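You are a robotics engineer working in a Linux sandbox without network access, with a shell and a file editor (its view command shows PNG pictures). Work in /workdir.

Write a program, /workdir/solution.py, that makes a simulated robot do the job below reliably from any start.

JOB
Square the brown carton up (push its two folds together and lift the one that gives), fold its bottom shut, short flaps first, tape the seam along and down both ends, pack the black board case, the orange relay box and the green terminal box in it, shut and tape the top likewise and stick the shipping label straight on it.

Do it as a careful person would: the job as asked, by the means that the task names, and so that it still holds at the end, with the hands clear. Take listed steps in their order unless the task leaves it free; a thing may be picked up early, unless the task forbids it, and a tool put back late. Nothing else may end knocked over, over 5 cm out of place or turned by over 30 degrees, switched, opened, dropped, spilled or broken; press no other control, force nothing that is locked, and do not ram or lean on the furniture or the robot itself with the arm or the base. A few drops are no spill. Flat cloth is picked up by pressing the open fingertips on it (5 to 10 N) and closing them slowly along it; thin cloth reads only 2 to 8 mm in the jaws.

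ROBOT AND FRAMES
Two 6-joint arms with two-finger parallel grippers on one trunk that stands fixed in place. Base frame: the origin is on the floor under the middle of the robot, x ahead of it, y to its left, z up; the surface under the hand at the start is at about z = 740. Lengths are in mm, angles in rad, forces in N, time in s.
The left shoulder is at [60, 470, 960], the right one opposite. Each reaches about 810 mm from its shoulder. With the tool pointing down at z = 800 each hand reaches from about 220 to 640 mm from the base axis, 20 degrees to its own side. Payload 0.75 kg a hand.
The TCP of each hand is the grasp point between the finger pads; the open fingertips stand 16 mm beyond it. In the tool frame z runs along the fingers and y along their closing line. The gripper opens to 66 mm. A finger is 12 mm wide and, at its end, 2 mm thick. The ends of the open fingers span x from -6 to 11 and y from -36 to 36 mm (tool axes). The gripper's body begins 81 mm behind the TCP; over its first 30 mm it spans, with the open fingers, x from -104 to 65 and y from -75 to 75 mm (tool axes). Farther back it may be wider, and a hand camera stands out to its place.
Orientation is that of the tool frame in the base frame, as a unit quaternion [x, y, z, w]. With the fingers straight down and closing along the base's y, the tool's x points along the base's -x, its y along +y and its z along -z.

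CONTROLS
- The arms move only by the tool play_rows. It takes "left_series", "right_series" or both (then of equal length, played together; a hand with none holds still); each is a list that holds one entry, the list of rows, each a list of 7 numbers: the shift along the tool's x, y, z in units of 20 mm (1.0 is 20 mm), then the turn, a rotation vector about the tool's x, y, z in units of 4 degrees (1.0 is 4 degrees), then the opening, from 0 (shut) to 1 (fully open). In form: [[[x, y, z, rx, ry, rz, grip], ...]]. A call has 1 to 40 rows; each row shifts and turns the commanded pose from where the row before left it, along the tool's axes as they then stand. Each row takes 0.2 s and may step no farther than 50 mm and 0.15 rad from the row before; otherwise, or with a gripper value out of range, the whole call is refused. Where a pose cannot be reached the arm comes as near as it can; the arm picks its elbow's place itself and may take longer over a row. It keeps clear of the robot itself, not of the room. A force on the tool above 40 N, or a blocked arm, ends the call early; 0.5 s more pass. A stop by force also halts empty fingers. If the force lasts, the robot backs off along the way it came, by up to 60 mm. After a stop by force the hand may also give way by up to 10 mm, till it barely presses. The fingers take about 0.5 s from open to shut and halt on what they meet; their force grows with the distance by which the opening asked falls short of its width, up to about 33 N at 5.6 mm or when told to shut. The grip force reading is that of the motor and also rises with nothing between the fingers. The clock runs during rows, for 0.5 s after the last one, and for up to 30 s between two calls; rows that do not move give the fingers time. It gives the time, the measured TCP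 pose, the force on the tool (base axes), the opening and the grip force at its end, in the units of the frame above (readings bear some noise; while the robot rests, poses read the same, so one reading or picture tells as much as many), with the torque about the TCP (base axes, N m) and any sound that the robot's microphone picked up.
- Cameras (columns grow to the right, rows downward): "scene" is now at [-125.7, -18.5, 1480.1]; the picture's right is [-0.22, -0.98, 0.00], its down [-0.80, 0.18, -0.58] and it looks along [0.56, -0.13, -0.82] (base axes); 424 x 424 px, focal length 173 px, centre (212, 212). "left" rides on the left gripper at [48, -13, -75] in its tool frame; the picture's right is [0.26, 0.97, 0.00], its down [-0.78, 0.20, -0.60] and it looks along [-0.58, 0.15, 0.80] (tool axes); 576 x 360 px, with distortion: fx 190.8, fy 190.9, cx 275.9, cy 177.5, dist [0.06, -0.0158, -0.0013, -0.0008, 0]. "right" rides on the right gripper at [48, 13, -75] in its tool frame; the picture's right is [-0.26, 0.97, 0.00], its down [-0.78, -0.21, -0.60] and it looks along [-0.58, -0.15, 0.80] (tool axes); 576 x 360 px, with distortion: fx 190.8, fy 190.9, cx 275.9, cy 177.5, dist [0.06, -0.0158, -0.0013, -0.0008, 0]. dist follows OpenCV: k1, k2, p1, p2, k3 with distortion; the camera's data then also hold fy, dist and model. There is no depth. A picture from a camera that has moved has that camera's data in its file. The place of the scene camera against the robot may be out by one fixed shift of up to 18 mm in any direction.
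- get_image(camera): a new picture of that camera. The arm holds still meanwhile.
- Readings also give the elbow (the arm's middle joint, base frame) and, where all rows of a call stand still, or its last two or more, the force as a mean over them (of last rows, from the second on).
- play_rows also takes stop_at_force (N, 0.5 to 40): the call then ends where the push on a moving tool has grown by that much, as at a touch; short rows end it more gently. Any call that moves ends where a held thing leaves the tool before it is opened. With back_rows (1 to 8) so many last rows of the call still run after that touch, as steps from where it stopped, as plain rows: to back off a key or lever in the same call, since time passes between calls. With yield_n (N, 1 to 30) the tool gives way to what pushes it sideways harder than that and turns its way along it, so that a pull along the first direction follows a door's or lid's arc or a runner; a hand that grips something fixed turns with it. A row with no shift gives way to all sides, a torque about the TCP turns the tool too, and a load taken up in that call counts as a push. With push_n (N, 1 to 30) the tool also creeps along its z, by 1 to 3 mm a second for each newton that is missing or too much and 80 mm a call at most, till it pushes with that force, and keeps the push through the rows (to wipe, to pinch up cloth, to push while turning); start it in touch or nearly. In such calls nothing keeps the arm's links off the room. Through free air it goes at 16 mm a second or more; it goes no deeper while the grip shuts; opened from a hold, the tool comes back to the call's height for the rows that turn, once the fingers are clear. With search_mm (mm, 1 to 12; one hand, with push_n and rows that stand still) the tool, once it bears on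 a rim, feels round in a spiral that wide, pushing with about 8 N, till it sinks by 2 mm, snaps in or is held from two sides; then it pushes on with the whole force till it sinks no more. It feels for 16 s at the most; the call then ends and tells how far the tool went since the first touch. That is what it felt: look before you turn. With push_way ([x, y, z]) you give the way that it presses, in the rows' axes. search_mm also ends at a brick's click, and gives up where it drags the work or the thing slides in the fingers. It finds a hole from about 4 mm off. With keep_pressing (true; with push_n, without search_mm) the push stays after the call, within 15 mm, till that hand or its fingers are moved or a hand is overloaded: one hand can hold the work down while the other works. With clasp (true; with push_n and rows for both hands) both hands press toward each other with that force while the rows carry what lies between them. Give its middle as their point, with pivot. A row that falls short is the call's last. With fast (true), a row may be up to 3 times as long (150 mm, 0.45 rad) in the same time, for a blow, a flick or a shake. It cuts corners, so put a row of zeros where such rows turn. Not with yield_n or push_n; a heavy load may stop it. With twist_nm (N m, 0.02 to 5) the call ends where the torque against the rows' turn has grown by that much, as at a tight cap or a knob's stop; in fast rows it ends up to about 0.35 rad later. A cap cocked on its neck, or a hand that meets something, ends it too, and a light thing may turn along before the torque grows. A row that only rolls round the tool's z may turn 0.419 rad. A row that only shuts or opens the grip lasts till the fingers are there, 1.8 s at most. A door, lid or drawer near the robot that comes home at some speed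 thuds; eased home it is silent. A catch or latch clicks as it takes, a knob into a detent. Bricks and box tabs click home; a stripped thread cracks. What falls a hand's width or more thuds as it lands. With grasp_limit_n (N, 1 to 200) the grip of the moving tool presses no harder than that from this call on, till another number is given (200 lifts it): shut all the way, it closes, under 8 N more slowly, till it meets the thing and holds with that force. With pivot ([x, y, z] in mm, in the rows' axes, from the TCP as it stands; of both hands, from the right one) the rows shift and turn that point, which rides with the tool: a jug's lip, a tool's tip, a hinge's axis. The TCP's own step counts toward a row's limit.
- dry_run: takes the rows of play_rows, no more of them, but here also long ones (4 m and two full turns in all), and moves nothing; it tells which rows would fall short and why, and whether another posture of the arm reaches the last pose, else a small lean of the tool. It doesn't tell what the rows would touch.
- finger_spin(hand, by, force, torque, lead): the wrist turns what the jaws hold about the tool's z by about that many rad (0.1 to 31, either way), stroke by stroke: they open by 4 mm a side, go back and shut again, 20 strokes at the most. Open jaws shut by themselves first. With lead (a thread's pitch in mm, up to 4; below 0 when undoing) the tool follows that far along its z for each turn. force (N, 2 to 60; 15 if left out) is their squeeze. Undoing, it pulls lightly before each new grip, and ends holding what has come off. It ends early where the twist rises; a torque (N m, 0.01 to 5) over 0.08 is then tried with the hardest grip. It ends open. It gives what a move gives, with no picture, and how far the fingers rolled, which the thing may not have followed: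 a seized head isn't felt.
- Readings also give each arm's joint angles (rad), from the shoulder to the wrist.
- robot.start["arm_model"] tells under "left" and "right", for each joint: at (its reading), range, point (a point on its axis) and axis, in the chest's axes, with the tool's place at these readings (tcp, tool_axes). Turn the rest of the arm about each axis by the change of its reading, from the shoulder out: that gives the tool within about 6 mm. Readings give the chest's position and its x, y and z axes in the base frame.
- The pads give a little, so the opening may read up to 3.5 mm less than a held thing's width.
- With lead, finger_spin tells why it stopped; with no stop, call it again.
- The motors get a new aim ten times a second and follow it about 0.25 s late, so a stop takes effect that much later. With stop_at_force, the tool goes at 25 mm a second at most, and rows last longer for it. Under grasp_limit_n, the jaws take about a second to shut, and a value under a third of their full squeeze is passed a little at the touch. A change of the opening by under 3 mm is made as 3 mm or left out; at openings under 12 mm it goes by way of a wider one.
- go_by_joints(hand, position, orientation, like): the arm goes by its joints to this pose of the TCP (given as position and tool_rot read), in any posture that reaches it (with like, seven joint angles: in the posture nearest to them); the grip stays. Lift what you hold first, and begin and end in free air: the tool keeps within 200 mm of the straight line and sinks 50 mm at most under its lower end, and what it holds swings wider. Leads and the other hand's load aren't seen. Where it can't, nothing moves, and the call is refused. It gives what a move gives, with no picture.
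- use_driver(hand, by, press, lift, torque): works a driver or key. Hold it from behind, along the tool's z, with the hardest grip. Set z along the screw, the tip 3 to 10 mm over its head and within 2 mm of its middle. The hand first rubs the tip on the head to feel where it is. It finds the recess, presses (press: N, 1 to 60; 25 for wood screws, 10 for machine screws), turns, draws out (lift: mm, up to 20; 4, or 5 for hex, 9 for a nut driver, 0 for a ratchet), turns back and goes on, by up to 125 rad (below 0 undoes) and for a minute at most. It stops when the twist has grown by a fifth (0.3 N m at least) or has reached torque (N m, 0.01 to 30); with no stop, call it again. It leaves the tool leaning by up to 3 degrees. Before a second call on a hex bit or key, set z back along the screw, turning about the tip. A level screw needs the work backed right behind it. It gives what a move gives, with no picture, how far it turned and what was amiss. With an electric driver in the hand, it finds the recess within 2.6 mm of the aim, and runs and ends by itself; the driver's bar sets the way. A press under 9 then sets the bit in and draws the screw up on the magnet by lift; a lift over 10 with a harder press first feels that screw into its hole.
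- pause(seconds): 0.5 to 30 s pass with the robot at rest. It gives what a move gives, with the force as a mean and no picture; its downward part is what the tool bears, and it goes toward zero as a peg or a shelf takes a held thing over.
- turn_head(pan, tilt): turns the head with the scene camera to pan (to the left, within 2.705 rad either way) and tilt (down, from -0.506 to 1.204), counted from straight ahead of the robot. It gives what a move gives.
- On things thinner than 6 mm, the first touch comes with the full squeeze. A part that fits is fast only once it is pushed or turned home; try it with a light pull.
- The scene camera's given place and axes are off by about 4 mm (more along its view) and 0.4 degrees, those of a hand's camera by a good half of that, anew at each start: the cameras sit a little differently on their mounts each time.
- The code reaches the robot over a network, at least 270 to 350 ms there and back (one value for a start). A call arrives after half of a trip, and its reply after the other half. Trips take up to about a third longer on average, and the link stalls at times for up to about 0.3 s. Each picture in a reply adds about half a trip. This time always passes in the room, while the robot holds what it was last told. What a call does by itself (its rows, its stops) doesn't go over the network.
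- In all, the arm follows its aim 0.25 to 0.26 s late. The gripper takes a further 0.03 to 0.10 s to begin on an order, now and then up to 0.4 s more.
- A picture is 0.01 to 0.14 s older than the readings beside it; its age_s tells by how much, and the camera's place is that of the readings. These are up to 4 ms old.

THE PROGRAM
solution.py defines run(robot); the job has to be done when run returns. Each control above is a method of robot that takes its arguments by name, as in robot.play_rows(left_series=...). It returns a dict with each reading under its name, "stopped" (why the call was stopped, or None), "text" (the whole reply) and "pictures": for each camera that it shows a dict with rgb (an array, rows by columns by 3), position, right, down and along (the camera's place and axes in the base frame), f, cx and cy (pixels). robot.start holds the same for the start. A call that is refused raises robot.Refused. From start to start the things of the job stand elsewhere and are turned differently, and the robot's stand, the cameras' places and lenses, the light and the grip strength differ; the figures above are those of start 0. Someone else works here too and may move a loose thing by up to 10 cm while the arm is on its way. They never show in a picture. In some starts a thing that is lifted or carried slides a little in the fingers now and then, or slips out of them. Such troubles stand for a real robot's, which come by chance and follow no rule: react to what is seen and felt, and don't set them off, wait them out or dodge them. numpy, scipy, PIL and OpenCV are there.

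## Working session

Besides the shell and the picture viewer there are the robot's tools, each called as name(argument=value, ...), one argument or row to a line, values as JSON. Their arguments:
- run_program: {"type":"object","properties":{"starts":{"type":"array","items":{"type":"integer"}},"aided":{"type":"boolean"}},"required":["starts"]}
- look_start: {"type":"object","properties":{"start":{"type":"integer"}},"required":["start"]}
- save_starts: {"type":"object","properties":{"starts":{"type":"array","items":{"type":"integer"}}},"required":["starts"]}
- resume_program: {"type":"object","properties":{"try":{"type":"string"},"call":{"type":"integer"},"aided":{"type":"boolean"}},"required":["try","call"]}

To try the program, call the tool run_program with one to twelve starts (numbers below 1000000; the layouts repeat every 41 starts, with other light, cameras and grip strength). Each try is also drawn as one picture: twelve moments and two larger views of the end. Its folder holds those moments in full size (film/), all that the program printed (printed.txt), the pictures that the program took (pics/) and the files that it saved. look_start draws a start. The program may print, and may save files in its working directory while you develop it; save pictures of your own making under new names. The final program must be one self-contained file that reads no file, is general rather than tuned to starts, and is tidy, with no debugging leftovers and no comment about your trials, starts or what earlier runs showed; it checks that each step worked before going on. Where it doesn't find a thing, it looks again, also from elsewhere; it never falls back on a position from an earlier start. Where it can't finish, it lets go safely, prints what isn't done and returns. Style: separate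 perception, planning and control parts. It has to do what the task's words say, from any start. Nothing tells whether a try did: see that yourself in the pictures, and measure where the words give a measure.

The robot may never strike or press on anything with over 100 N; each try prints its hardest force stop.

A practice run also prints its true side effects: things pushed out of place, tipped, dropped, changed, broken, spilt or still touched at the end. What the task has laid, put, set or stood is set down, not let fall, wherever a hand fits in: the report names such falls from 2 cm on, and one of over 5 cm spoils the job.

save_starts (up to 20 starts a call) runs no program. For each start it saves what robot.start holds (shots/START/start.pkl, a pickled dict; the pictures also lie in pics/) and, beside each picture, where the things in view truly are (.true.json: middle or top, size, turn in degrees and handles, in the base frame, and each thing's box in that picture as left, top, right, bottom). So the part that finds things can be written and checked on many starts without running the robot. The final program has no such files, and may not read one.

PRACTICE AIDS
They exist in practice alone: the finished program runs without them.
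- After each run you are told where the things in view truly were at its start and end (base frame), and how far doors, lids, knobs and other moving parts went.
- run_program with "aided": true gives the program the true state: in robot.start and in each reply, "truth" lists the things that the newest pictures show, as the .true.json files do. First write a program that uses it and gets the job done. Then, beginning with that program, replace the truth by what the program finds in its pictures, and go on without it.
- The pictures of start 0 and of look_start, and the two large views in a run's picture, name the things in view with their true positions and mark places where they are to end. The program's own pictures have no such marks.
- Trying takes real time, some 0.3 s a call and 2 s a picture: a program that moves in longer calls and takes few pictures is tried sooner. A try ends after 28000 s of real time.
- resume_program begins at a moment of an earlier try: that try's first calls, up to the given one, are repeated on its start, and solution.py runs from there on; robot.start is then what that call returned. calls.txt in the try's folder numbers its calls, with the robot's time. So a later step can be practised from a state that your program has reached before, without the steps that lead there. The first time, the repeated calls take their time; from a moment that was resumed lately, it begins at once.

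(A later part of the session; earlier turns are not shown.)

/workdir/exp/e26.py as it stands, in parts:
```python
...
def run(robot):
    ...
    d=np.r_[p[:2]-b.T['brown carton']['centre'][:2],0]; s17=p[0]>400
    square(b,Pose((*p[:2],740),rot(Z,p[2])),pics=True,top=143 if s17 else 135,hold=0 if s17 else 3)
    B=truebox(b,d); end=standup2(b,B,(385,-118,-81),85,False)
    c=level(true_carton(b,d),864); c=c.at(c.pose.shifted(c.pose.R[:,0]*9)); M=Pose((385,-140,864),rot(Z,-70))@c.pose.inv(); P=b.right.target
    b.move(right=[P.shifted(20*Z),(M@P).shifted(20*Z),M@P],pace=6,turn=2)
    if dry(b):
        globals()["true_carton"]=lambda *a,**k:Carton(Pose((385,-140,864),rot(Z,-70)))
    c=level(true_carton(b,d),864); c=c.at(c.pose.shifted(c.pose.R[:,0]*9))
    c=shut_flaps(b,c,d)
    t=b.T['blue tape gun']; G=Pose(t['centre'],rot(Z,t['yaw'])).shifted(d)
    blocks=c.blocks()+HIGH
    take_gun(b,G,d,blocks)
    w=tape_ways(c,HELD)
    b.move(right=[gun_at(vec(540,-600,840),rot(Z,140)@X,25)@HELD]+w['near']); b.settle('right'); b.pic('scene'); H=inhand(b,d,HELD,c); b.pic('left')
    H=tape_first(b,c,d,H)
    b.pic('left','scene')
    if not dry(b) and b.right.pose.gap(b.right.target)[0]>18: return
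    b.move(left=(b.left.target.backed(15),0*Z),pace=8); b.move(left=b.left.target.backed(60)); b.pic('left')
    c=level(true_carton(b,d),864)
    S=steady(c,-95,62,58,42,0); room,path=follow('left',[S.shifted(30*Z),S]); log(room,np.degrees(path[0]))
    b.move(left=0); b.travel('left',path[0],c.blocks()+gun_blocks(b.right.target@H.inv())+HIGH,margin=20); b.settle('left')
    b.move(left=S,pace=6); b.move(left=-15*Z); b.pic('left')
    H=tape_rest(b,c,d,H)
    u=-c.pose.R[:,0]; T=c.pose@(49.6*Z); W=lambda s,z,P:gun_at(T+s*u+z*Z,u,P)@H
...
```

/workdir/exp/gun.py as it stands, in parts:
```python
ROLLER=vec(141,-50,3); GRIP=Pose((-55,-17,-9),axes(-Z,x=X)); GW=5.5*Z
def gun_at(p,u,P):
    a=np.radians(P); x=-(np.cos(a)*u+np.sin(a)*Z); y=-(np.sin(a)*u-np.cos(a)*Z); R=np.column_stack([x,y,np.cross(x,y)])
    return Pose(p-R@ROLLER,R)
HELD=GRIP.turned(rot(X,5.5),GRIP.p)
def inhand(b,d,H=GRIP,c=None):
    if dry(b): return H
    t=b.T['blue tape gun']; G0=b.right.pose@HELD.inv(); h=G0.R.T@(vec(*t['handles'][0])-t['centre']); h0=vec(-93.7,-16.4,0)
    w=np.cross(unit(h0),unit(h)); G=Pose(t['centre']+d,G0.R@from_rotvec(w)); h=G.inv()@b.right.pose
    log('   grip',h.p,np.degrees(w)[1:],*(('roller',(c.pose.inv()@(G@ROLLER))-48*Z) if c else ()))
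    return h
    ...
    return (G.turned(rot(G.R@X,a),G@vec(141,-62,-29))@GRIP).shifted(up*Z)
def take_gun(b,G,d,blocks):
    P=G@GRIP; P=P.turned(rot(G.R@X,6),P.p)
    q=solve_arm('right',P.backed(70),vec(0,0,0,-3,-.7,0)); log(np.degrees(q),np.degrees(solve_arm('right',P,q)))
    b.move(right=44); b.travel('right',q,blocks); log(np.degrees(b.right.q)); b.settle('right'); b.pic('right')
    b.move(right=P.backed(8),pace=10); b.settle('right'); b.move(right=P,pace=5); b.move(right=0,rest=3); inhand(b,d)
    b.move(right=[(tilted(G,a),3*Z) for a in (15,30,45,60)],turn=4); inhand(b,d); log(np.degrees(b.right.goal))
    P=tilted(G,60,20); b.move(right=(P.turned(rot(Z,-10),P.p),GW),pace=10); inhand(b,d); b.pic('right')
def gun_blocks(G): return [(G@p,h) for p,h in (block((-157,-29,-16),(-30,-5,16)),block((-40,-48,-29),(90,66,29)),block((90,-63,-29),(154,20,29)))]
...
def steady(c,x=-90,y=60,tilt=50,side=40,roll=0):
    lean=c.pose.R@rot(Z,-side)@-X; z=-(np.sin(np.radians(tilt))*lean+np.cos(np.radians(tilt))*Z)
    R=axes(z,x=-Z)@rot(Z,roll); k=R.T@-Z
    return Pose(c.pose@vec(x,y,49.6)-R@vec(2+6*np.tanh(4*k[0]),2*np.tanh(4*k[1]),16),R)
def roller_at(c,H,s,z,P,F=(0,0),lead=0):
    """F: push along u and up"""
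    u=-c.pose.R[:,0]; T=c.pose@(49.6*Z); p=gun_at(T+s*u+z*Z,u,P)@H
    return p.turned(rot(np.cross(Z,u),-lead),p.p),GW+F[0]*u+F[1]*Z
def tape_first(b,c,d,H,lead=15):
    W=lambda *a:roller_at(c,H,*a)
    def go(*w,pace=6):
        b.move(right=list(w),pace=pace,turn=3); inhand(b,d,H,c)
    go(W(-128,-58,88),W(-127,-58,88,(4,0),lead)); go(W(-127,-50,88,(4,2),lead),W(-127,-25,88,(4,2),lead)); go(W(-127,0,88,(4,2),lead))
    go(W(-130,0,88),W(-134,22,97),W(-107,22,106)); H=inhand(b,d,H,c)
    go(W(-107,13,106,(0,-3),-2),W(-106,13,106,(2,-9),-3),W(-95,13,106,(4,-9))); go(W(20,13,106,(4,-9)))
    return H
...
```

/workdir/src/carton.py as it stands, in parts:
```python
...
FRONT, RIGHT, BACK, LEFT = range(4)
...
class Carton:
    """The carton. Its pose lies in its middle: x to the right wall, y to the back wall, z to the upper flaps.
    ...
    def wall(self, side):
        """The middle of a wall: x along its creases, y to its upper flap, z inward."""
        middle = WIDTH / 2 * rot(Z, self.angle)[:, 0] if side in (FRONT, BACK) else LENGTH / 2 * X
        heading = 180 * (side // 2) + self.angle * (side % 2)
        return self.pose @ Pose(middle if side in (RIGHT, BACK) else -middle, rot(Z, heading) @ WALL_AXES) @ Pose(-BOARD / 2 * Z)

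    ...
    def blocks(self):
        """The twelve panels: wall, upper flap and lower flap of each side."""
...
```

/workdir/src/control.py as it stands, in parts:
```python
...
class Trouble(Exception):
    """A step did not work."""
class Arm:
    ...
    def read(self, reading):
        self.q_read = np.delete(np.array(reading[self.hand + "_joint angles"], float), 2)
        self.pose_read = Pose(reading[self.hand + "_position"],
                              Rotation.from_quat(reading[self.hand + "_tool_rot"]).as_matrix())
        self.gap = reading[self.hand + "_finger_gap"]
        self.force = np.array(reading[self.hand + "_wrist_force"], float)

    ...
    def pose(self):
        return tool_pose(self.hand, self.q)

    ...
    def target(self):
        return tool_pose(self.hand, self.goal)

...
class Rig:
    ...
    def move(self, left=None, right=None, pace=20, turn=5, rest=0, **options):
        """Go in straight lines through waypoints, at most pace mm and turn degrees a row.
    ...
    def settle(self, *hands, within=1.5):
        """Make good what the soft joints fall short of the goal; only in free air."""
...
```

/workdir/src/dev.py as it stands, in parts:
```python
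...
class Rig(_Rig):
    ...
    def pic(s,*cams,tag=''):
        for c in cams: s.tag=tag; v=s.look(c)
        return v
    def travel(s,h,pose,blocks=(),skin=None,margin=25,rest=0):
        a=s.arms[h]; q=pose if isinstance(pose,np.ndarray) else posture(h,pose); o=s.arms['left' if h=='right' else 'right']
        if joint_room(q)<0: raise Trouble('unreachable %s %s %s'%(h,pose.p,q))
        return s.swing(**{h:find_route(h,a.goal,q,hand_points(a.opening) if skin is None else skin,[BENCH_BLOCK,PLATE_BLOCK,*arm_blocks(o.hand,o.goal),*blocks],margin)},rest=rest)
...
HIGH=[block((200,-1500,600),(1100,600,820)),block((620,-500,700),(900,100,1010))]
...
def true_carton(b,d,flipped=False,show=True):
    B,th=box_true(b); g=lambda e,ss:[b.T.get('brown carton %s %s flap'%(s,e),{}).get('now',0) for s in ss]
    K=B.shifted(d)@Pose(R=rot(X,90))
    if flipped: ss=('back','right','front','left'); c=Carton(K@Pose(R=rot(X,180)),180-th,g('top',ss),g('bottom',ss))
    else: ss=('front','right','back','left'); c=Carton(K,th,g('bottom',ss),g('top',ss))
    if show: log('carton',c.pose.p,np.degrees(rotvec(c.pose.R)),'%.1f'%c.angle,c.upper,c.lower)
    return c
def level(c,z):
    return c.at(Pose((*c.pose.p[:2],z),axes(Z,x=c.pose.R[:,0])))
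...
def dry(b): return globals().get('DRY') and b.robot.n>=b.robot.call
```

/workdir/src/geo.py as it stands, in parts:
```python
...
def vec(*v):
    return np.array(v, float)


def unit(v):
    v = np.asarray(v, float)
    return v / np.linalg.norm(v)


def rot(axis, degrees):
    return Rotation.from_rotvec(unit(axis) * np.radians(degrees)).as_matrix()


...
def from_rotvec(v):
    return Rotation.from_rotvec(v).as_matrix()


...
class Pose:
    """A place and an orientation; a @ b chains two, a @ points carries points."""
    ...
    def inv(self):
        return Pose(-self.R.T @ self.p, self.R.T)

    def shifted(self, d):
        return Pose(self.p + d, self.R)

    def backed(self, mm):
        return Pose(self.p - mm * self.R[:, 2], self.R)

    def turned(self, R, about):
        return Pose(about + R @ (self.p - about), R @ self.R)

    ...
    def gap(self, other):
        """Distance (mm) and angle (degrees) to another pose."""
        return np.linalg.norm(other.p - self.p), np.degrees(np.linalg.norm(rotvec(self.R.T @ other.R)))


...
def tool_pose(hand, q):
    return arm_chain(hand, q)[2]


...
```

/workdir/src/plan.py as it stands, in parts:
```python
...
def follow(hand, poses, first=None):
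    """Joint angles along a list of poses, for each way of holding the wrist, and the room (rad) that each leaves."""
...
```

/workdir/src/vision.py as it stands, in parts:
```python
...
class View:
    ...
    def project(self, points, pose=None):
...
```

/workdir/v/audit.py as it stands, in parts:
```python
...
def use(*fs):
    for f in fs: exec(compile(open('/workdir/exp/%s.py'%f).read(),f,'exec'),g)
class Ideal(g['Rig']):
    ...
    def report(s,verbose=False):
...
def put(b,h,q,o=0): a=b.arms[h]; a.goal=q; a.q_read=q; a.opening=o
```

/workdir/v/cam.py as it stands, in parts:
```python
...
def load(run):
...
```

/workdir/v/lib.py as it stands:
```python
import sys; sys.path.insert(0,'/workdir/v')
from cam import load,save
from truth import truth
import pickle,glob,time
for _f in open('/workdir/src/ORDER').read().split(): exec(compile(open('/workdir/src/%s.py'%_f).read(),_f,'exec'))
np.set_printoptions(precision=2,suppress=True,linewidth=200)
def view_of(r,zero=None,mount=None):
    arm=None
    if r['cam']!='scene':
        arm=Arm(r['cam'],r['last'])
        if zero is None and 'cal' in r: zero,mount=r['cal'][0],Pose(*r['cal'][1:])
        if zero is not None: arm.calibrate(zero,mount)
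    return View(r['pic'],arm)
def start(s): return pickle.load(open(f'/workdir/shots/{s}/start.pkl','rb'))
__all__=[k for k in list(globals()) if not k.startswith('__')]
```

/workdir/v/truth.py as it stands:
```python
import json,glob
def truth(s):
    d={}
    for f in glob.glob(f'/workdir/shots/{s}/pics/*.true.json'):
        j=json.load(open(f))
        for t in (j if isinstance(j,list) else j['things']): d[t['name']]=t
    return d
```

resume_program(
  try="039_start17",
  call=92,
  aided=true,
)

```text
start 17: the program crashed; ended at 273 s after 21 calls; force stops 1, the hardest at 40 N; side effects: sp carton back bottom is still touched; sp gun is still touched; picture: runs/042_start17/film.png
truly, at the start (base frame, mm): brown carton middle [425.0, -135.0, 742.0], turned -90.0 degrees; black board case middle [479.0, 236.0, 753.0], turned 173.0 degrees; brown carton inside top [383.0, -135.0, 818.0], turned -90.0 degrees; orange relay box middle [367.0, 69.0, 757.0], turned 174.0 degrees; green terminal box middle [341.0, 196.0, 755.0], turned 75.0 degrees; shipping label middle [535.0, 110.0, 815.0], turned -90.0 degrees; brown carton back bottom flap middle [339.0, -285.0, 751.0], turned to 0.0 degrees (shut 90.0, open 0.0); brown carton front bottom flap middle [339.0, -135.0, 742.0], turned to 0.0 degrees (shut 90.0, open 0.0); brown carton back wall middle [425.0, -285.0, 751.0], turned to 178.0 degrees (shut 90.0, open 0.0); brown carton left bottom flap middle [343.0, -100.0, 748.0], turned to 0.0 degrees (shut 90.0, open 0.0); brown carton left wall middle [425.0, -100.0, 748.0], turned to 2.0 degrees (shut 90.0, open 0.0); brown carton back top flap middle [511.0, -285.0, 751.0], turned to 0.0 degrees (shut 90.0, open 0.0);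 brown carton front top flap middle [511.0, -135.0, 742.0], turned to 0.0 degrees (shut 90.0, open 0.0); brown carton left top flap middle [507.0, -100.0, 748.0], turned to 0.0 degrees (shut 90.0, open 0.0); label feeder middle [561.0, 110.0, 777.0], turned -90.0 degrees; blue tape gun middle [449.0, -533.0, 769.0], turned 5.0 degrees
truly, at the end (base frame, mm): brown carton middle [317.0, -162.0, 864.0], turned -74.0 degrees; brown carton inside top [391.0, -141.0, 906.0], turned -74.0 degrees; orange relay box middle [367.0, 69.0, 757.0], turned 174.0 degrees; shipping label middle [535.0, 110.0, 815.0], turned -90.0 degrees; brown carton left bottom flap middle [370.0, -73.0, 908.0], turned to 89.8 degrees (shut 90.0, open 0.0); blue tape gun middle [328.0, 80.0, 988.0], turned -73.0 degrees; brown carton left wall middle [360.0, -36.0, 864.0], turned to 87.7 degrees (shut 90.0, open 0.0); brown carton back bottom flap middle [430.0, -135.0, 912.0], turned to 90.1 degrees (shut 90.0, open 0.0); brown carton back wall middle [466.0, -125.0, 864.0], turned to 92.3 degrees (shut 90.0, open 0.0); brown carton front bottom flap middle [354.0, -152.0, 912.0], turned to 90.0 degrees (shut 90.0, open 0.0); brown carton left top flap middle [360.0, -36.0, 782.0], turned to 0.0 degrees (shut 90.0, open 0.0); brown carton back top flap middle [465.0, -125.0, 778.0], turned to 2.6 degrees (shut 90.0, open 0.0); brown carton front top flap middle [317.0, -162.0, 778.0], turned to -0.5 degrees (shut 90.0, open 0.0); label feeder middle [561.0, 110.0, 777.0], turned -90.0 degrees; carton leaflet middle [774.0, -210.0, 873.0], turned -90.0 degrees
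truly, parts that move: brown carton back bottom flap turns from 90 (shut) to 0 (open) degrees: 0 at the start, 0 to 90.3 on the way, 90.1 at the end; brown carton front bottom flap turns from 90 (shut) to 0 (open) degrees: 0 at the start, 0 to 90.3 on the way, 90 at the end; brown carton back wall turns from 90 (shut) to 0 (open) degrees: 178 at the start, 92.3 to 178 on the way, 92.3 at the end; brown carton left bottom flap turns from 90 (shut) to 0 (open) degrees: 0 at the start, 0 to 90 on the way, 89.8 at the end; brown carton left wall turns from 90 (shut) to 0 (open) degrees: 2 at the start, 2 to 87.7 on the way, 87.7 at the end; brown carton back top flap turns from 90 (shut) to 0 (open) degrees: 0 at the start, 0 to 3.5 on the way, 2.6 at the end; brown carton front top flap turns from 90 (shut) to 0 (open) degrees: 0 at the start, -4.1 to 0 on the way, -0.5 at the end; brown carton left top flap turns from 90 (shut) to 0 (open) degrees: 0 at the start, 0 to 0 on the way, 0 at the end
Traceback (most recent call last):
  File "solution.py", line 963, in run
    def run(robot): _run(Replay(robot,'039_start17',92))
                    ~~~~^^^^^^^^^^^^^^^^^^^^^^^^^^^^^^^^
  File "solution.py", line 950, in run
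    H=tape_rest(b,c,d,H)
  File "<string>", line 63, in tape_rest
  File "<string>", line 61, in go
  File "solution.py", line 358, in move
    return self.play(paths, rest, **options)
           ~~~~~~~~~^^^^^^^^^^^^^^^^^^^^^^^^
  File "solution.py", line 849, in play
    if not ok and s.strict and 'stop_at_force' not in k and s.n>s.robot.call: raise Trouble('stopped')
                                                                              ^^^^^^^^^^^^^^^^^^^^^^^^
<run_path>.Trouble: stopped
```

```bash
cd /workdir; ./lgg 93 | head -28 | cut -c1-150;  python3 v/show.py last 4 0.55 -10 -9 -7 -6 -5 -3 -2 -1
```

```text
21:54:31
runs/042_start17
#93 R(456 -287 1052) e(0 0 -3)6 F(2 -1 -12) g23.8 |carton (325 -172 864) y-71 t90    [-59.6 -15.3 -9.8] [ 7.5 10. ]  [127.1 12.1 -61.9]
#94 R(455 -286 1087) e(-1 2 -1)5 F(4 -1 -12) g24.1     [-60.6 -15.4 -9.6] [ 7.9 12. ]  [128.8 15. -28.5]
#95 R(457 -287 1112) e(1 1 -1)4 F(4 -1 -12) g24.1     [-60.5 -15.2 -9.9] [ 8. 12.4]  [130. 16.4 -3.5]
#96 R(469 -324 1120) e(0 2 2)0 F(-0 1 1)    [-63.1 -14.9 -11.3] [8.6 2.5]  [110.5 19.7 17. ]  grip [-63.1 -14.9 -11.3] [8.6 2.5] roller [110.5 19.7 17
#97 R(465 -306 1110) e(-4 10 -3)2 F(-4 -2 -2) heard: rip    [-63.5 -15. -10.9] [8.8 1.8]  [80.5 -3.6 13.1]
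#98 R(426 -201 1108) e(-5 7 -5)2 F(-4 -6 -0) heard: rip, rip, rip    [-62.7 -16.1 -9.2] [9. 1.]  [-35.1 -3.8 14.3]
#101 L(366 -81 942) e(-0 -1 1)0 F(4 -7 -5) |carton (319 -164 864) y-73 t90 
#102 L(352 -42 985) e(-1 -1 1)0 F(8 -12 -2) 
carton [ 390.7 -141.8 864. ] [ -0. 0. -73.2] 87.7 [90.3 90. 90.3 90. ] [-1.9 -0. 0.9 0. ]
0.3651421420081171 [ 37.9 47.3 53.3 59.5 73.7 -92.5]
#104 L(352 -40 984) e(-0 0 1)0 F(6 -9 -1) 
#105 L(426 -25 960) e(-1 -1 1)0 F(-14 10 -1) FT=-2 
#106 L(427 -26 931) e(0 -2 3)1 F(3 -2 4) 
#107 L(427 -28 929) e(1 -3 -0)1 F(6 -4 17) 
#109 R(394 -119 1109) e(-6 6 -4)1 F(-3 -9 1) BT=4 |carton (318 -159 866) y-74 t90 heard: rip, rip    [-61.9 -15.6 -7.9] [9.3 1. ]  [-113.1 -2.8 12.7]
#110 R(333 82 1098) e(14 -63 56)23 F(-2 -16 -5) |carton (318 -162 864) y-74 t90 
#111 R(314 144 1043) e(-5 -1 1)2 F(-2 -18 -3)    [-62.1 -17.8 -4.1] [8.6 1.2]  [-143.4 1.3 -6.8]  grip [-62.1 -17.8 -4.1] [8.6 1.2] roller [-143.4 1.3
#113 R(314 144 1006) e(-2 12 -33)6 F(-2 -16 -4) stopped in row 3 (right hand): the force on the tool passed its limit 
           ~~~~~~~~~^^^^^^^^^^^^^^^^^^^^^^^^
  File "solution.py", line 849, in play
    if not ok and s.strict and 'stop_at_force' not in k and s.n>s.robot.call: raise Trouble('stopped')
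                                                                              ^^^^^^^^^^^^^^^^^^^^^^^^
<run_path>.Trouble: stopped
last 19
```

View /workdir/v/a.png

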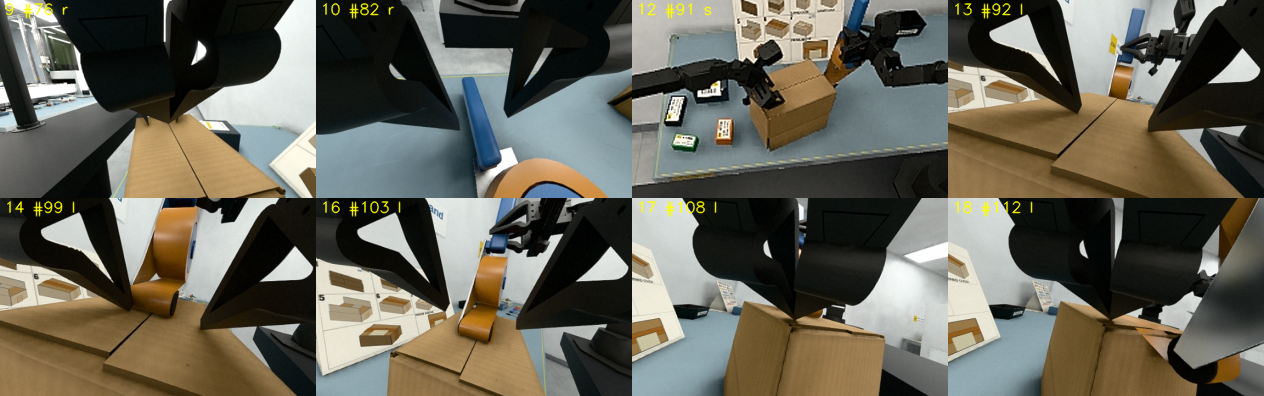

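```bash
cd /workdir/v; cat > t14.py <<'E'
from lib import *
import lib
g=vars(lib); os=__import__('os'); os.chdir('/tmp'); exec(open('/workdir/src/dev.py').read(),g); os.chdir('/workdir/v')
p=pickle.load(open('/workdir/cal/333_115_978_367_-198_986.pkl','rb'))
if p[0]<400: p=pickle.load(open('/workdir/cal/376_181_1002_330_-126_1050.pkl','rb'))
d=vec(p[0]-425,p[1]+135,0)
class B: pass
ims=[]
for a in sys.argv[1:]:
    run,i,face=a.split(':'); rec=load(run); b=B(); b.T={}
    for r in rec[:int(i)%len(rec)+1]:
        for t in r['truth'] or []: b.T[t['name']]=t
    r=rec[int(i)]; b.seen={t['name'] for t in r['truth']}
    if len([n for n in b.seen if 'flap' in n or 'wall' in n])<4: b.seen=set(b.T)
    c=g['true_carton'](b,d if r['cam']!='scene' else 0*d,False,False); v=view_of(r)
    x,y=np.meshgrid(np.arange(-130,130,.5) if face=='T' else np.arange(-90,90,.5),np.arange(60,-60,-.5))
    if face=='T': P=c.pose@np.stack([x,y,0*x+49.6],-1)
    else: P=c.wall(RIGHT if face=='R' else LEFT)@np.stack([-x,y+10,0*x-1.6],-1)
    uv=v.project(P).astype(np.float32); im=cv2.remap(np.asarray(r['pic']['rgb']),uv[...,0],uv[...,1],cv2.INTER_CUBIC).copy()
    for k in range(0,240,20): cv2.line(im,(0,k),(6,k),(255,0,255),1)
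    for k in range(0,im.shape[1],20): cv2.line(im,(k,0),(k,6 if k!=im.shape[1]//2 else 16),(255,0,255),1)
    ims.append(im)
cv2.imwrite('a.png',np.hstack(ims)[:,:,::-1])
E
timeout 100 python3 t14.py 036:-1:R 040:-1:R 040:-3:T
```

```text
(no output)
```

View /workdir/v/a.png

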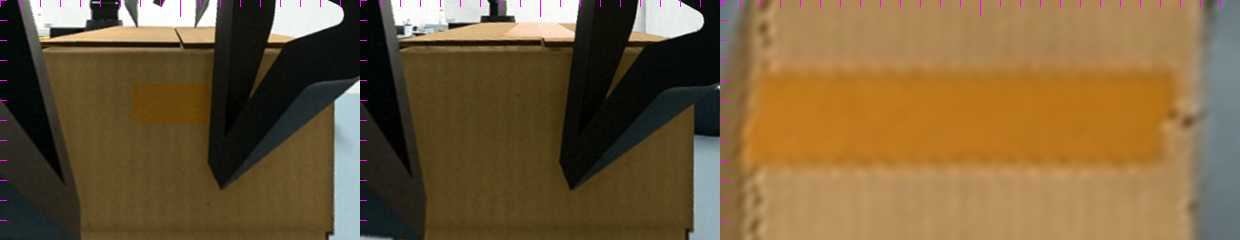

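```bash
cd /workdir; python3 -c "
import cv2,numpy as np
a=cv2.imread('runs/042_start17/film.png')[600:]; b=cv2.imread('runs/041_start17/film.png')[600:]
cv2.imwrite('v/b.png',np.hstack([a[:,120:520],b[:,120:520]]))"; ls runs/042_start17/film | head -20
```

```text
00_215s.png
01_215s.png
02_229s.png
03_229s.png
04_238s.png
05_238s.png
06_253s.png
07_253s.png
08_267s.png
09_267s.png
10_273s.png
11_273s.png
```

```bash
cd /workdir/v; cat > t15.py <<'E'
from lib import *
import lib
g=vars(lib); os=__import__('os'); os.chdir('/tmp'); exec(open('/workdir/src/dev.py').read(),g); exec(open('/workdir/exp/gun.py').read(),g); os.chdir('/workdir/v')
HELD=g['HELD']; p=pickle.load(open('/workdir/cal/333_115_978_367_-198_986.pkl','rb'))
if p[0]<400: p=pickle.load(open('/workdir/cal/376_181_1002_330_-126_1050.pkl','rb'))
d=vec(p[0]-425,p[1]+135,0); ims=[]
for a in sys.argv[1:]:
    run,n,spin=a.split(':'); rec=load(run); r=[r for r in rec if r['n']==int(n)][0]; v=view_of(r)
    t=[t for t in r['truth'] if t['name']=='blue tape gun'][0]; print(t)
    G0=tool_pose('right',r['q']['right'])@HELD.inv(); h=G0.R.T@(vec(*t['handles'][0])-t['centre']); h0=vec(-93.7,-16.4,0)
    G=Pose(t['centre']+d,G0.R@from_rotvec(np.cross(unit(h0),unit(h)))@rot(h0,float(spin))); print('tilt',np.degrees(np.arccos(G.R[2,2])),'yaw',np.degrees(np.arctan2(G.R[1,0],G.R[0,0])))
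    k=3; im=cv2.resize(np.asarray(r['pic']['rgb']),None,fx=k,fy=k,interpolation=cv2.INTER_CUBIC); A=np.linspace(0,6.283,40); U=[]
    for cx,cy,R in ((141,-50,13),(33,9,56)):
        for z in (-22,27):
            uv=(v.project(G@np.stack([cx+R*np.cos(A),cy+R*np.sin(A),0*A+z],1))+.5)*k-.5; cv2.polylines(im,[uv.astype(np.int32)],False,(0,255,255),1,cv2.LINE_AA); U.append(uv)
    c=np.vstack(U[:2]).mean(0)*.6+.4*np.vstack(U[2:]).mean(0); im=cv2.getRectSubPix(im,(420,520),tuple(map(float,c))); ims.append(im[::-1,::-1] if r['pic']['down'][2]>-.3 else im)
cv2.imwrite('a.png',np.hstack(ims)[:,:,::-1])
E
timeout 100 python3 t15.py 042:99:0 042:103:0 040:114:0
```

```text
{'name': 'blue tape gun', 'centre': [416.0, -203.0, 1044.0], 'size': [307.0, 125.0, 58.0], 'yaw': 107.0, 'tilt': 88, 'foot_top_z': [878.0, 1210.0], 'handles': [[422.0, -215.0, 1138.0]]}
tilt 89.04271707680529 yaw 113.05511323319354
{'name': 'blue tape gun', 'centre': [414.0, -198.0, 1044.0], 'size': [307.0, 125.0, 58.0], 'yaw': 108.0, 'tilt': 88, 'foot_top_z': [877.0, 1210.0], 'handles': [[420.0, -211.0, 1138.0]]}
tilt 89.33086474491061 yaw 112.65543139874168
{'name': 'blue tape gun', 'centre': [372.0, -95.0, 1053.0], 'size': [307.0, 125.0, 58.0], 'yaw': 113.0, 'tilt': 89, 'foot_top_z': [891.0, 1214.0], 'handles': [[374.0, -91.0, 1148.0]]}
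tilt 88.10824056728184 yaw 121.19132454746591
```

View /workdir/v/a.png

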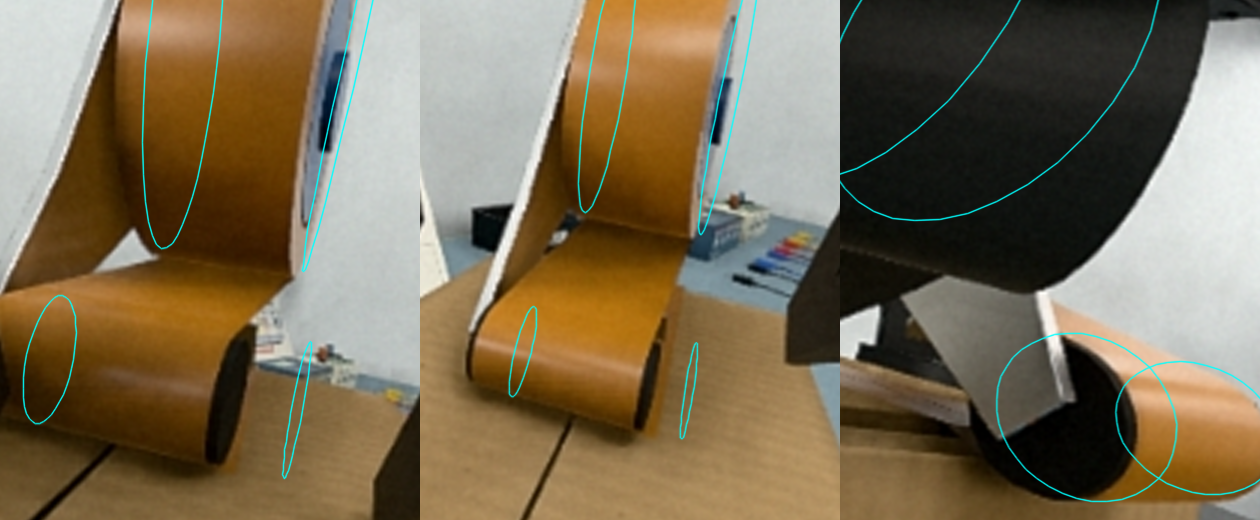

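```bash
cd /workdir/v; timeout 100 python3 t15.py 042:103:-5.5 042:103:5.5 040:114:5.5 | grep ^tilt
```

```text
tilt 88.5086026441566 yaw 109.68149903113286
tilt 90.15915005275343 yaw 115.62894455027212
tilt 87.93291030932811 yaw 127.54214028808286
```

View /workdir/v/a.png

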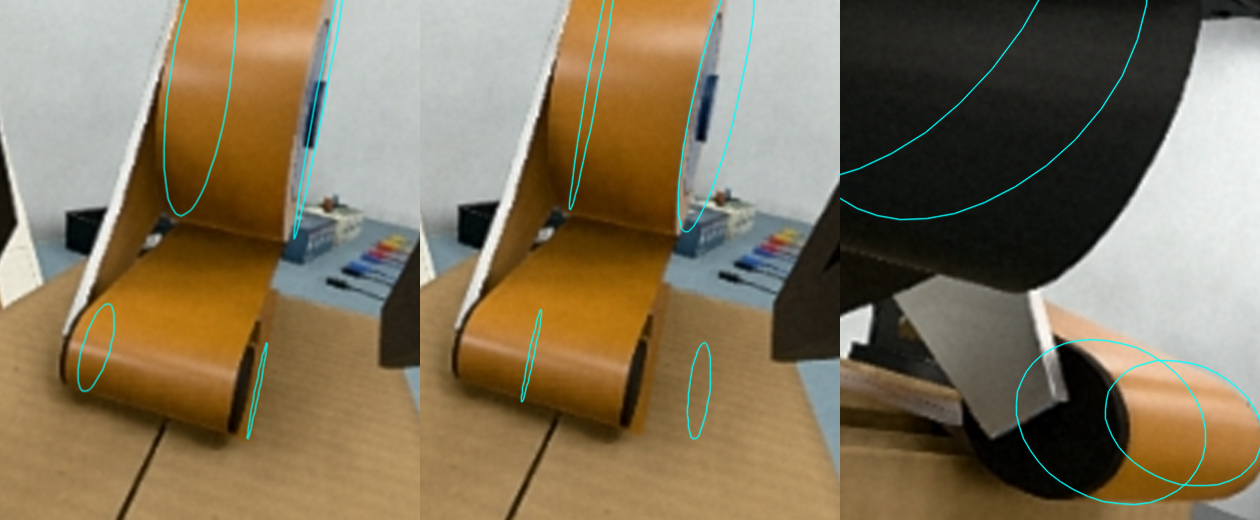

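```bash
cd /workdir; python3 - <<'E'
s=open('exp/gun.py').read()
a=s.index("def tape_first")
s=s[:a]+'''def tape_first(b,c,d,H,lead=7):
    W=lambda *a:roller_at(c,H,*a)
    def go(*w,pace=6):
        b.move(right=list(w),pace=pace,turn=3); inhand(b,d,H,c)
    go(W(-130,-60,90),W(-127,-60,90,(3,0),lead)); go(W(-127,-52,90,(3,2),lead),W(-127,-28,90,(3,2),lead)); go(W(-127,0,90,(3,2),lead))
    go(W(-130,0,90),W(-134,22,93),W(-107,22,96)); H=inhand(b,d,H,c)
    go(W(-107,13,96,(0,-3),-1),W(-107,13,96,(0,-8),-2)); go(W(-90,13,104,(2,-8))); go(W(5,13,104,(2,-8)))
    return H
def tape_rest(b,c,d,H):
    W=lambda *a:roller_at(c,H,*a)
    def go(*w,pace=6):
        b.move(right=list(w),pace=pace,turn=3); inhand(b,d,H,c)
    go(W(104,13,104,(2,-8))); go(W(106,20,100),W(125,20,70),W(134,5,45),W(134,-2,40)); H=inhand(b,d,H,c); b.pic('left')
    go(W(127,-2,40),W(125,-2,40,(-5,0),-4)); go(W(125,-10,40,(-5,-2),-3),W(125,-30,40,(-5,-2),-3)); go(W(125,-56,40,(-5,-2),-3)); b.pic('left')
    go(W(135,-55,45)); go(W(190,-60,70),W(240,-50,88),pace=8); b.pic('left')
    return H
'''
open('exp/gun.py','w').write(s)
s=open('exp/e26.py').read()
s=s.replace("    H=tape_first(b,c,d,H)\n","    globals().update(HELD=GRIP,ROLLER=vec(141,-50,0)); H=inhand(b,d,GRIP,c); b.move(right=roller_at(c,H,-145,-60,90)); b.settle('right')\n    H=tape_first(b,c,d,H)\n")
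open('exp/e26.py','w').write(s)
E
./mk exp/e26.py 039_start17 92; timeout 250 python3 v/dry.py | tail -1
```

```text
21:57:12
#139 pic right 
```

resume_program(
  try="039_start17",
  call=92,
  aided=true,
)

```text
start 17: the program ran to its end; ended at 347 s after 52 calls; force stops 0; side effects: none; picture: runs/043_start17/film.png
truly, at the start (base frame, mm): brown carton middle [425.0, -135.0, 742.0], turned -90.0 degrees; black board case middle [479.0, 236.0, 753.0], turned 173.0 degrees; brown carton inside top [383.0, -135.0, 818.0], turned -90.0 degrees; orange relay box middle [367.0, 69.0, 757.0], turned 174.0 degrees; green terminal box middle [341.0, 196.0, 755.0], turned 75.0 degrees; shipping label middle [535.0, 110.0, 815.0], turned -90.0 degrees; brown carton back bottom flap middle [339.0, -285.0, 751.0], turned to 0.0 degrees (shut 90.0, open 0.0); brown carton front bottom flap middle [339.0, -135.0, 742.0], turned to 0.0 degrees (shut 90.0, open 0.0); brown carton back wall middle [425.0, -285.0, 751.0], turned to 178.0 degrees (shut 90.0, open 0.0); brown carton left bottom flap middle [343.0, -100.0, 748.0], turned to 0.0 degrees (shut 90.0, open 0.0); brown carton left wall middle [425.0, -100.0, 748.0], turned to 2.0 degrees (shut 90.0, open 0.0); brown carton back top flap middle [511.0, -285.0, 751.0], turned to 0.0 degrees (shut 90.0, open 0.0); brown carton front top flap middle [511.0, -135.0, 742.0], turned to 0.0 degrees (shut 90.0, open 0.0); brown carton left top flap middle [507.0, -100.0, 748.0], turned to 0.0 degrees (shut 90.0, open 0.0); label feeder middle [561.0, 110.0, 777.0], turned -90.0 degrees; blue tape gun middle [449.0, -533.0, 769.0], turned 5.0 degrees
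truly, at the end (base frame, mm): brown carton middle [322.0, -178.0, 864.0], turned -70.0 degrees; black board case middle [479.0, 236.0, 753.0], turned 173.0 degrees; brown carton inside top [394.0, -152.0, 906.0], turned -70.0 degrees; orange relay box middle [367.0, 69.0, 757.0], turned 174.0 degrees; green terminal box middle [341.0, 196.0, 755.0], turned 75.0 degrees; shipping label middle [535.0, 110.0, 815.0], turned -90.0 degrees; brown carton right wall middle [433.0, -260.0, 864.0], turned to 87.7 degrees (shut 90.0, open 0.0); brown carton right bottom flap middle [421.0, -224.0, 908.0], turned to 89.7 degrees (shut 90.0, open 0.0); brown carton right top flap middle [433.0, -260.0, 782.0], turned to -0.0 degrees (shut 90.0, open 0.0); brown carton back bottom flap middle [432.0, -144.0, 912.0], turned to 90.0 degrees (shut 90.0, open 0.0); brown carton front bottom flap middle [358.0, -165.0, 912.0], turned to 89.9 degrees (shut 90.0, open 0.0); brown carton back wall middle [468.0, -131.0, 864.0], turned to 92.3 degrees (shut 90.0, open 0.0); brown carton front top flap middle [323.0, -178.0, 778.0], turned to 1.3 degrees (shut 90.0, open 0.0); brown carton back top flap middle [469.0, -131.0, 778.0], turned to -1.3 degrees (shut 90.0, open 0.0); brown carton left bottom flap middle [369.0, -86.0, 908.0], turned to 89.7 degrees (shut 90.0, open 0.0); blue tape gun middle [448.0, -529.0, 769.0], turned 7.0 degrees
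truly, parts that move: brown carton back bottom flap turns from 90 (shut) to 0 (open) degrees: 0 at the start, 0 to 90.3 on the way, 90 at the end; brown carton front bottom flap turns from 90 (shut) to 0 (open) degrees: 0 at the start, 0 to 90.3 on the way, 89.9 at the end; brown carton back wall turns from 90 (shut) to 0 (open) degrees: 178 at the start, 92.2 to 178 on the way, 92.3 at the end; brown carton left bottom flap turns from 90 (shut) to 0 (open) degrees: 0 at the start, 0 to 90 on the way, 89.7 at the end; brown carton left wall turns from 90 (shut) to 0 (open) degrees: 2 at the start, 2 to 87.8 on the way, 87.7 at the end; brown carton back top flap turns from 90 (shut) to 0 (open) degrees: 0 at the start, -1.9 to 1.7 on the way, -1.3 at the end; brown carton front top flap turns from 90 (shut) to 0 (open) degrees: 0 at the start, -3.8 to 2 on the way, 1.3 at the end; brown carton left top flap turns from 90 (shut) to 0 (open) degrees: 0 at the start, 0 to 0 on the way, 0 at the end
```

```bash
cd /workdir; ./lgg 93 | head -32 | cut -c1-150;  python3 v/show.py last 4 0.55 -11 -10 -8 -7 -6 -3 -2 -1
```

```text
21:59:38
runs/043_start17
#93 R(460 -311 1050) e(-0 1 -3)1 F(2 3 -11) |carton (325 -172 864) y-71 t90 
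#94 R(460 -312 1052) e(-0 0 -0)0 F(3 2 -11) 
#95 R(455 -295 1054) e(0 -1 2)5 F(-4 -6 -1) g22.1    [-58.3 -18.1 -8.5] [3.8 2.3]  [128.6 2.4 -57. ]
#96 R(455 -295 1086) e(0 -1 2)4 F(4 -2 -12) g22.1    [-58.8 -17.5 -8.9] [5.4 3.2]  [127.8 7.3 -25.8]
#97 R(454 -293 1117) e(-0 1 5)3 F(3 -0 -10) g22.1    [-58.8 -16.5 -9.2] [6.5 3.4]  [122.2 11.5 6. ]
#98 R(454 -297 1133) e(-0 -1 3)1 F(-6 -3 -4)    [-59.3 -16.7 -9.3] [6.8 1.2]  [113.8 10.9 23.2]  grip [-59.3 -16.7 -9.3] [6.8 1.2] roller [113.8 10.9 
#99 R(457 -297 1122) e(1 -2 -0)1 F(-3 -2 -1) heard: rip    [-58.9 -16.6 -9.7] [6.3 1.3]  [114.5 -1.1 13.2]
#100 R(458 -301 1110) e(-1 4 -3)1 F(-0 0 4) heard: rip    [-58.8 -16.6 -9.1] [5.9 0.6]  [82.8 -4.5 13.7]
#101 R(425 -212 1109) e(-2 3 -4)1 F(-4 -6 -2) heard: rip    [-59. -16.3 -7.7] [6.4 0.9]  [-10.9 -2.9 12.3]
#104 L(367 -80 942) e(0 0 1)0 F(10 -14 -3) |carton (320 -164 864) y-72 t90 heard: snap, rip 
#105 L(352 -42 985) e(-0 -1 1)0 F(8 -11 -2) FT=-2 
carton [ 392.2 -140.2 864. ] [ -0. 0. -71.9] 87.7 [90.3 90. 90.3 90. ] [-1.8 -0. 0.9 0. ]
0.3911168793689115 [ 37.8 45.7 56.2 60. 72. -93.1]
#107 L(351 -41 983) e(-1 -1 -0)0 F(8 -12 -2) 
#108 L(425 -24 960) e(-1 -1 1)0 F(-14 10 -0) 
#109 L(426 -23 960) e(1 -1 1)0 F(-12 8 -0) 
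#110 L(427 -22 930) e(2 0 1)0 F(0 0 4) 
#111 L(428 -24 928) e(2 -2 -0)1 F(10 -6 16) 
#113 R(389 -111 1108) e(-5 4 -5)1 F(-2 -8 -1) heard: snap    [-59. -16.8 -6.6] [6.6 0.6]  [-111. -4. 11.3]
#114 R(326 86 1096) e(8 -30 30)11 F(-2 -14 -4) 
#115 R(317 113 1070) e(-2 -2 4)2 F(-2 -16 -5)    [-58.5 -19.2 -3.1] [ 5.5 -0.5]  [-140.3 -0.9 -1. ]  grip [-58.5 -19.2 -3.1] [ 5.5 -0.5] roller [-140.
#117 R(317 103 1070) e(2 -3 6)3 F(1 13 -7) heard: rip    [-58.6 -18.9 -3. ] [ 4.9 -1.2]  [-120.2 -1.7 6.6]
#118 R(310 108 1052) e(-5 1 17)2 F(-2 8 8) BT=-1 FT=1 |carton (318 -168 864) y-72 t90 heard: rip    [-57.5 -18. -3.8] [ 2.4 -0.1]  [-122.1 -10.3 -4.8]
#119 R(302 113 1033) e(-13 6 24)5 F(-2 9 12) |carton (321 -178 864) y-70 t90    [-57.7 -18.3 -3.3] [1.2 2.9]  [-112.5 -14.5 -6.1]
#121 R(316 102 1022) e(-0 -1 1)1 F(2 9 -9)    [-57.5 -17.8 -3.4] [ 1.4 -0.2]  [-137.4 -15.3 -53.2]
#122 R(326 67 1064) e(-2 1 0)1 F(4 18 -7) heard: snap    [-56.6 -17. -4.4] [1.9 0.2]  [-240.4 -14.2 -46.3]
#124 R(367 -56 1185) e(-1 0 -0)1 F(3 13 -4) 
#126 L(430 -10 936) e(-1 1 -1)1 F(8 -6 -4) 
#127 L(453 36 971) e(1 -0 3)0 F(14 -9 -3) 
last 25
```

View /workdir/v/a.png

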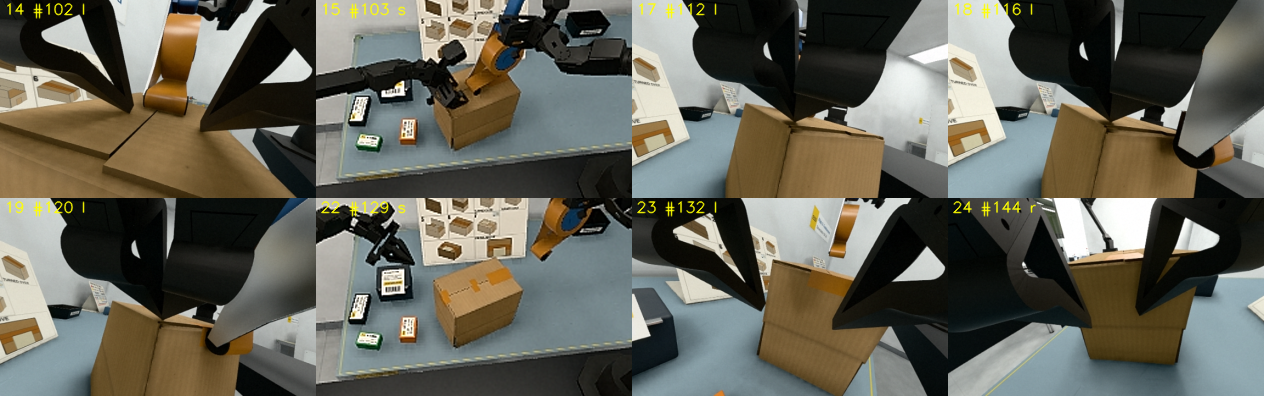

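```bash
cd /workdir; python3 - <<'E'
s=open('exp/gun.py').read()
a=s.index("def tape_first")
s=s[:a]+'''def tape_first(b,c,d,H,N=8):
    W=lambda *a:roller_at(c,H,*a); u=-c.pose.R[:,0]
    def go(*w,pace=6,hold=0):
        b.move(right=list(w),left=[-22*Z-hold*(x[1]@u)*u for x in w],pace=pace,turn=3); inhand(b,d,H,c)
    go(W(-127,-8,142),W(-124,-10,142,(N,-.3*N),2),hold=1); go(W(-124,-16,142,(N,-.43*N),2),W(-124,-35,142,(N,-.43*N),2),hold=1); go(W(-124,-62,142,(N,-.43*N),2),hold=1)
    go(W(-136,-55,142),W(-136,5,125),W(-128,24,110),W(-104,22,98)); H=inhand(b,d,H,c)
    go(W(-104,13,98,(0,-3),-1),W(-104,10,98,(0,-11),-2)); go(W(-90,10,104,(3,-11))); go(W(5,10,104,(3,-11)))
    return H
def tape_rest(b,c,d,H,N=8):
    W=lambda *a:roller_at(c,H,*a); u=-c.pose.R[:,0]
    def go(*w,pace=6,hold=0):
        b.move(right=list(w),left=[-18*Z-hold*(x[1]@u)*u for x in w],pace=pace,turn=3); inhand(b,d,H,c)
    go(W(100,10,104,(3,-11)),hold=1); go(W(102,20,100),W(125,20,70),W(136,5,40),W(136,-10,28)); b.settle('right'); H=inhand(b,d,H,c); b.pic('left')
    go(W(127,-10,28),W(124,-12,28,(-N,-.3*N),-2),hold=1); go(W(124,-18,28,(-N,-.43*N),-2),W(124,-35,28,(-N,-.43*N),-2),hold=1); go(W(124,-62,28,(-N,-.43*N),-2),hold=1); b.pic('left')
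    go(W(135,-58,40)); go(W(190,-60,70),W(240,-50,88),pace=8); b.pic('left')
    return H
def tape(b,c,d,z,flipped=False):
    H=inhand(b,d,GRIP,c); W=lambda *a:roller_at(c,H,*a)
    b.move(right=[gun_at(vec(540,-600,840),rot(Z,140)@X,25)@H,W(-220,10,100),W(-150,-8,142)]); H=inhand(b,d,H,c); b.move(right=W(-140,-8,142)); b.settle('right'); b.pic('scene')
    H=tape_first(b,c,d,H); b.pic('left','scene')
    if not dry(b) and b.right.pose.gap(b.right.target)[0]>18: raise Trouble('caught')
    b.move(left=(b.left.target.backed(15),0*Z),pace=8); b.move(left=b.left.target.backed(60))
    c=level(true_carton(b,d,flipped),z)
    S=steady(c,-95,62,58,42,0); room,path=follow('left',[S.shifted(30*Z),S])
    b.move(left=0); b.travel('left',path[0],c.blocks()+gun_blocks(b.right.target@H.inv())+HIGH,margin=20); b.settle('left')
    b.move(left=S,pace=6); b.move(left=-18*Z)
    H=tape_rest(b,c,d,H)
    b.move(right=[W(200,50,80),W(100,70,85)])
    b.move(left=(b.left.target.backed(15),0*Z),pace=8); b.move(left=b.left.target.backed(60))
    b.move(right=[W(0,90,90),W(-200,60,90)]); b.pic('scene')
    return H
'''
s=s.replace("ROLLER=vec(141,-50,3)","ROLLER=vec(141,-50,0)").replace("HELD=GRIP.turned(rot(X,5.5),GRIP.p)","HELD=GRIP")
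open('exp/gun.py','w').write(s)
E
cat > v/a4.py <<'E'
from audit import *
use('sq','gun')
for x,y,yaw in ((385,-170,-70),(385,-190,-70),(385,-150,-60),(385,-170,-60),(370,-170,-60),(385,-150,-50),(400,-150,-50)):
  for z in (864,792):
    b=Ideal(); c=Carton(Pose((x,y,z),rot(Z,yaw))); g['true_carton']=lambda *a:c
    P=g['pinch'](c,BACK,25,52); put(b,'left',g['PARK']); r,path=follow('right',[P]); put(b,'right',path[0])
    try:
        g['shut_flaps'](b,c,0,z); G=Pose((449,-533,769),rot(Z,5)); g['log']=lambda *a:0; g['take_gun'](b,G,0,c.blocks()); g['tape'](b,c,0,z); e=''
    except Trouble as t: e=t
    R={}
    for s in b.report():
        w=s.split(); 
        for kv in w[1:]:
            k,v=kv.split('='); key=w[0].split(':')[0][:3]+w[0][-1]+k
            if float(v)<R.get(key,(1e9,))[0]: R[key]=(float(v),w[0].split(':')[1][:-1])
    print(z,x,y,yaw,e,' '.join('%s=%.0f@%s'%(k,*v) for k,v in R.items()))
E
cd v; timeout 550 python3 a4.py
```

```text
864 385 -170 -70  sqLaxis=138@101 sqLq3=53@129 gunRlim=2@17 gunLq3=48@74
792 385 -170 -70  sqLaxis=138@101 sqLq5=8@113 gunRlim=2@17 gunLq3=59@74 gunRbench=7@61
864 385 -190 -70  sqLaxis=138@101 sqLq3=44@129 gunRlim=2@17 gunLq3=40@74
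792 385 -190 -70  sqLaxis=138@101 sqLq5=11@113 sqLq3=56@129 gunRlim=2@17 gunLq3=49@74 gunRbench=7@61
864 385 -150 -60  sqLaxis=138@101 sqRq3=56@105 gunRlim=2@17
792 385 -150 -60  sqLaxis=138@101 sqLq5=7@113 gunRlim=2@17 gunRbench=-10@61
864 385 -170 -60  sqLaxis=138@101 sqRq3=59@105 sqLq3=58@129 gunRlim=2@17 gunRq5=14@79
792 385 -170 -60  sqLaxis=138@101 sqLq5=8@103 gunRlim=2@17 gunRbench=-10@61
864 370 -170 -60  sqLaxis=138@101 gunRlim=2@17 gunRq5=14@79
792 370 -170 -60  sqLaxis=138@101 sqLq5=7@103 gunRlim=2@17 gunRbench=-10@61
864 385 -150 -50  sqLaxis=138@101 sqRq3=35@105 gunRlim=2@17 gunRq5=13@79
792 385 -150 -50  sqLaxis=138@101 sqRq3=47@105 sqLq5=9@103 gunRlim=2@17 gunRbench=-10@61
864 400 -150 -50 the right arm cannot reach [ 508. -160. 1012.] sqLaxis=138@101 sqRq3=41@103
792 400 -150 -50  sqLaxis=138@101 sqRq3=37@105 sqLq5=8@103 gunRlim=2@17 gunRbench=-10@61
```

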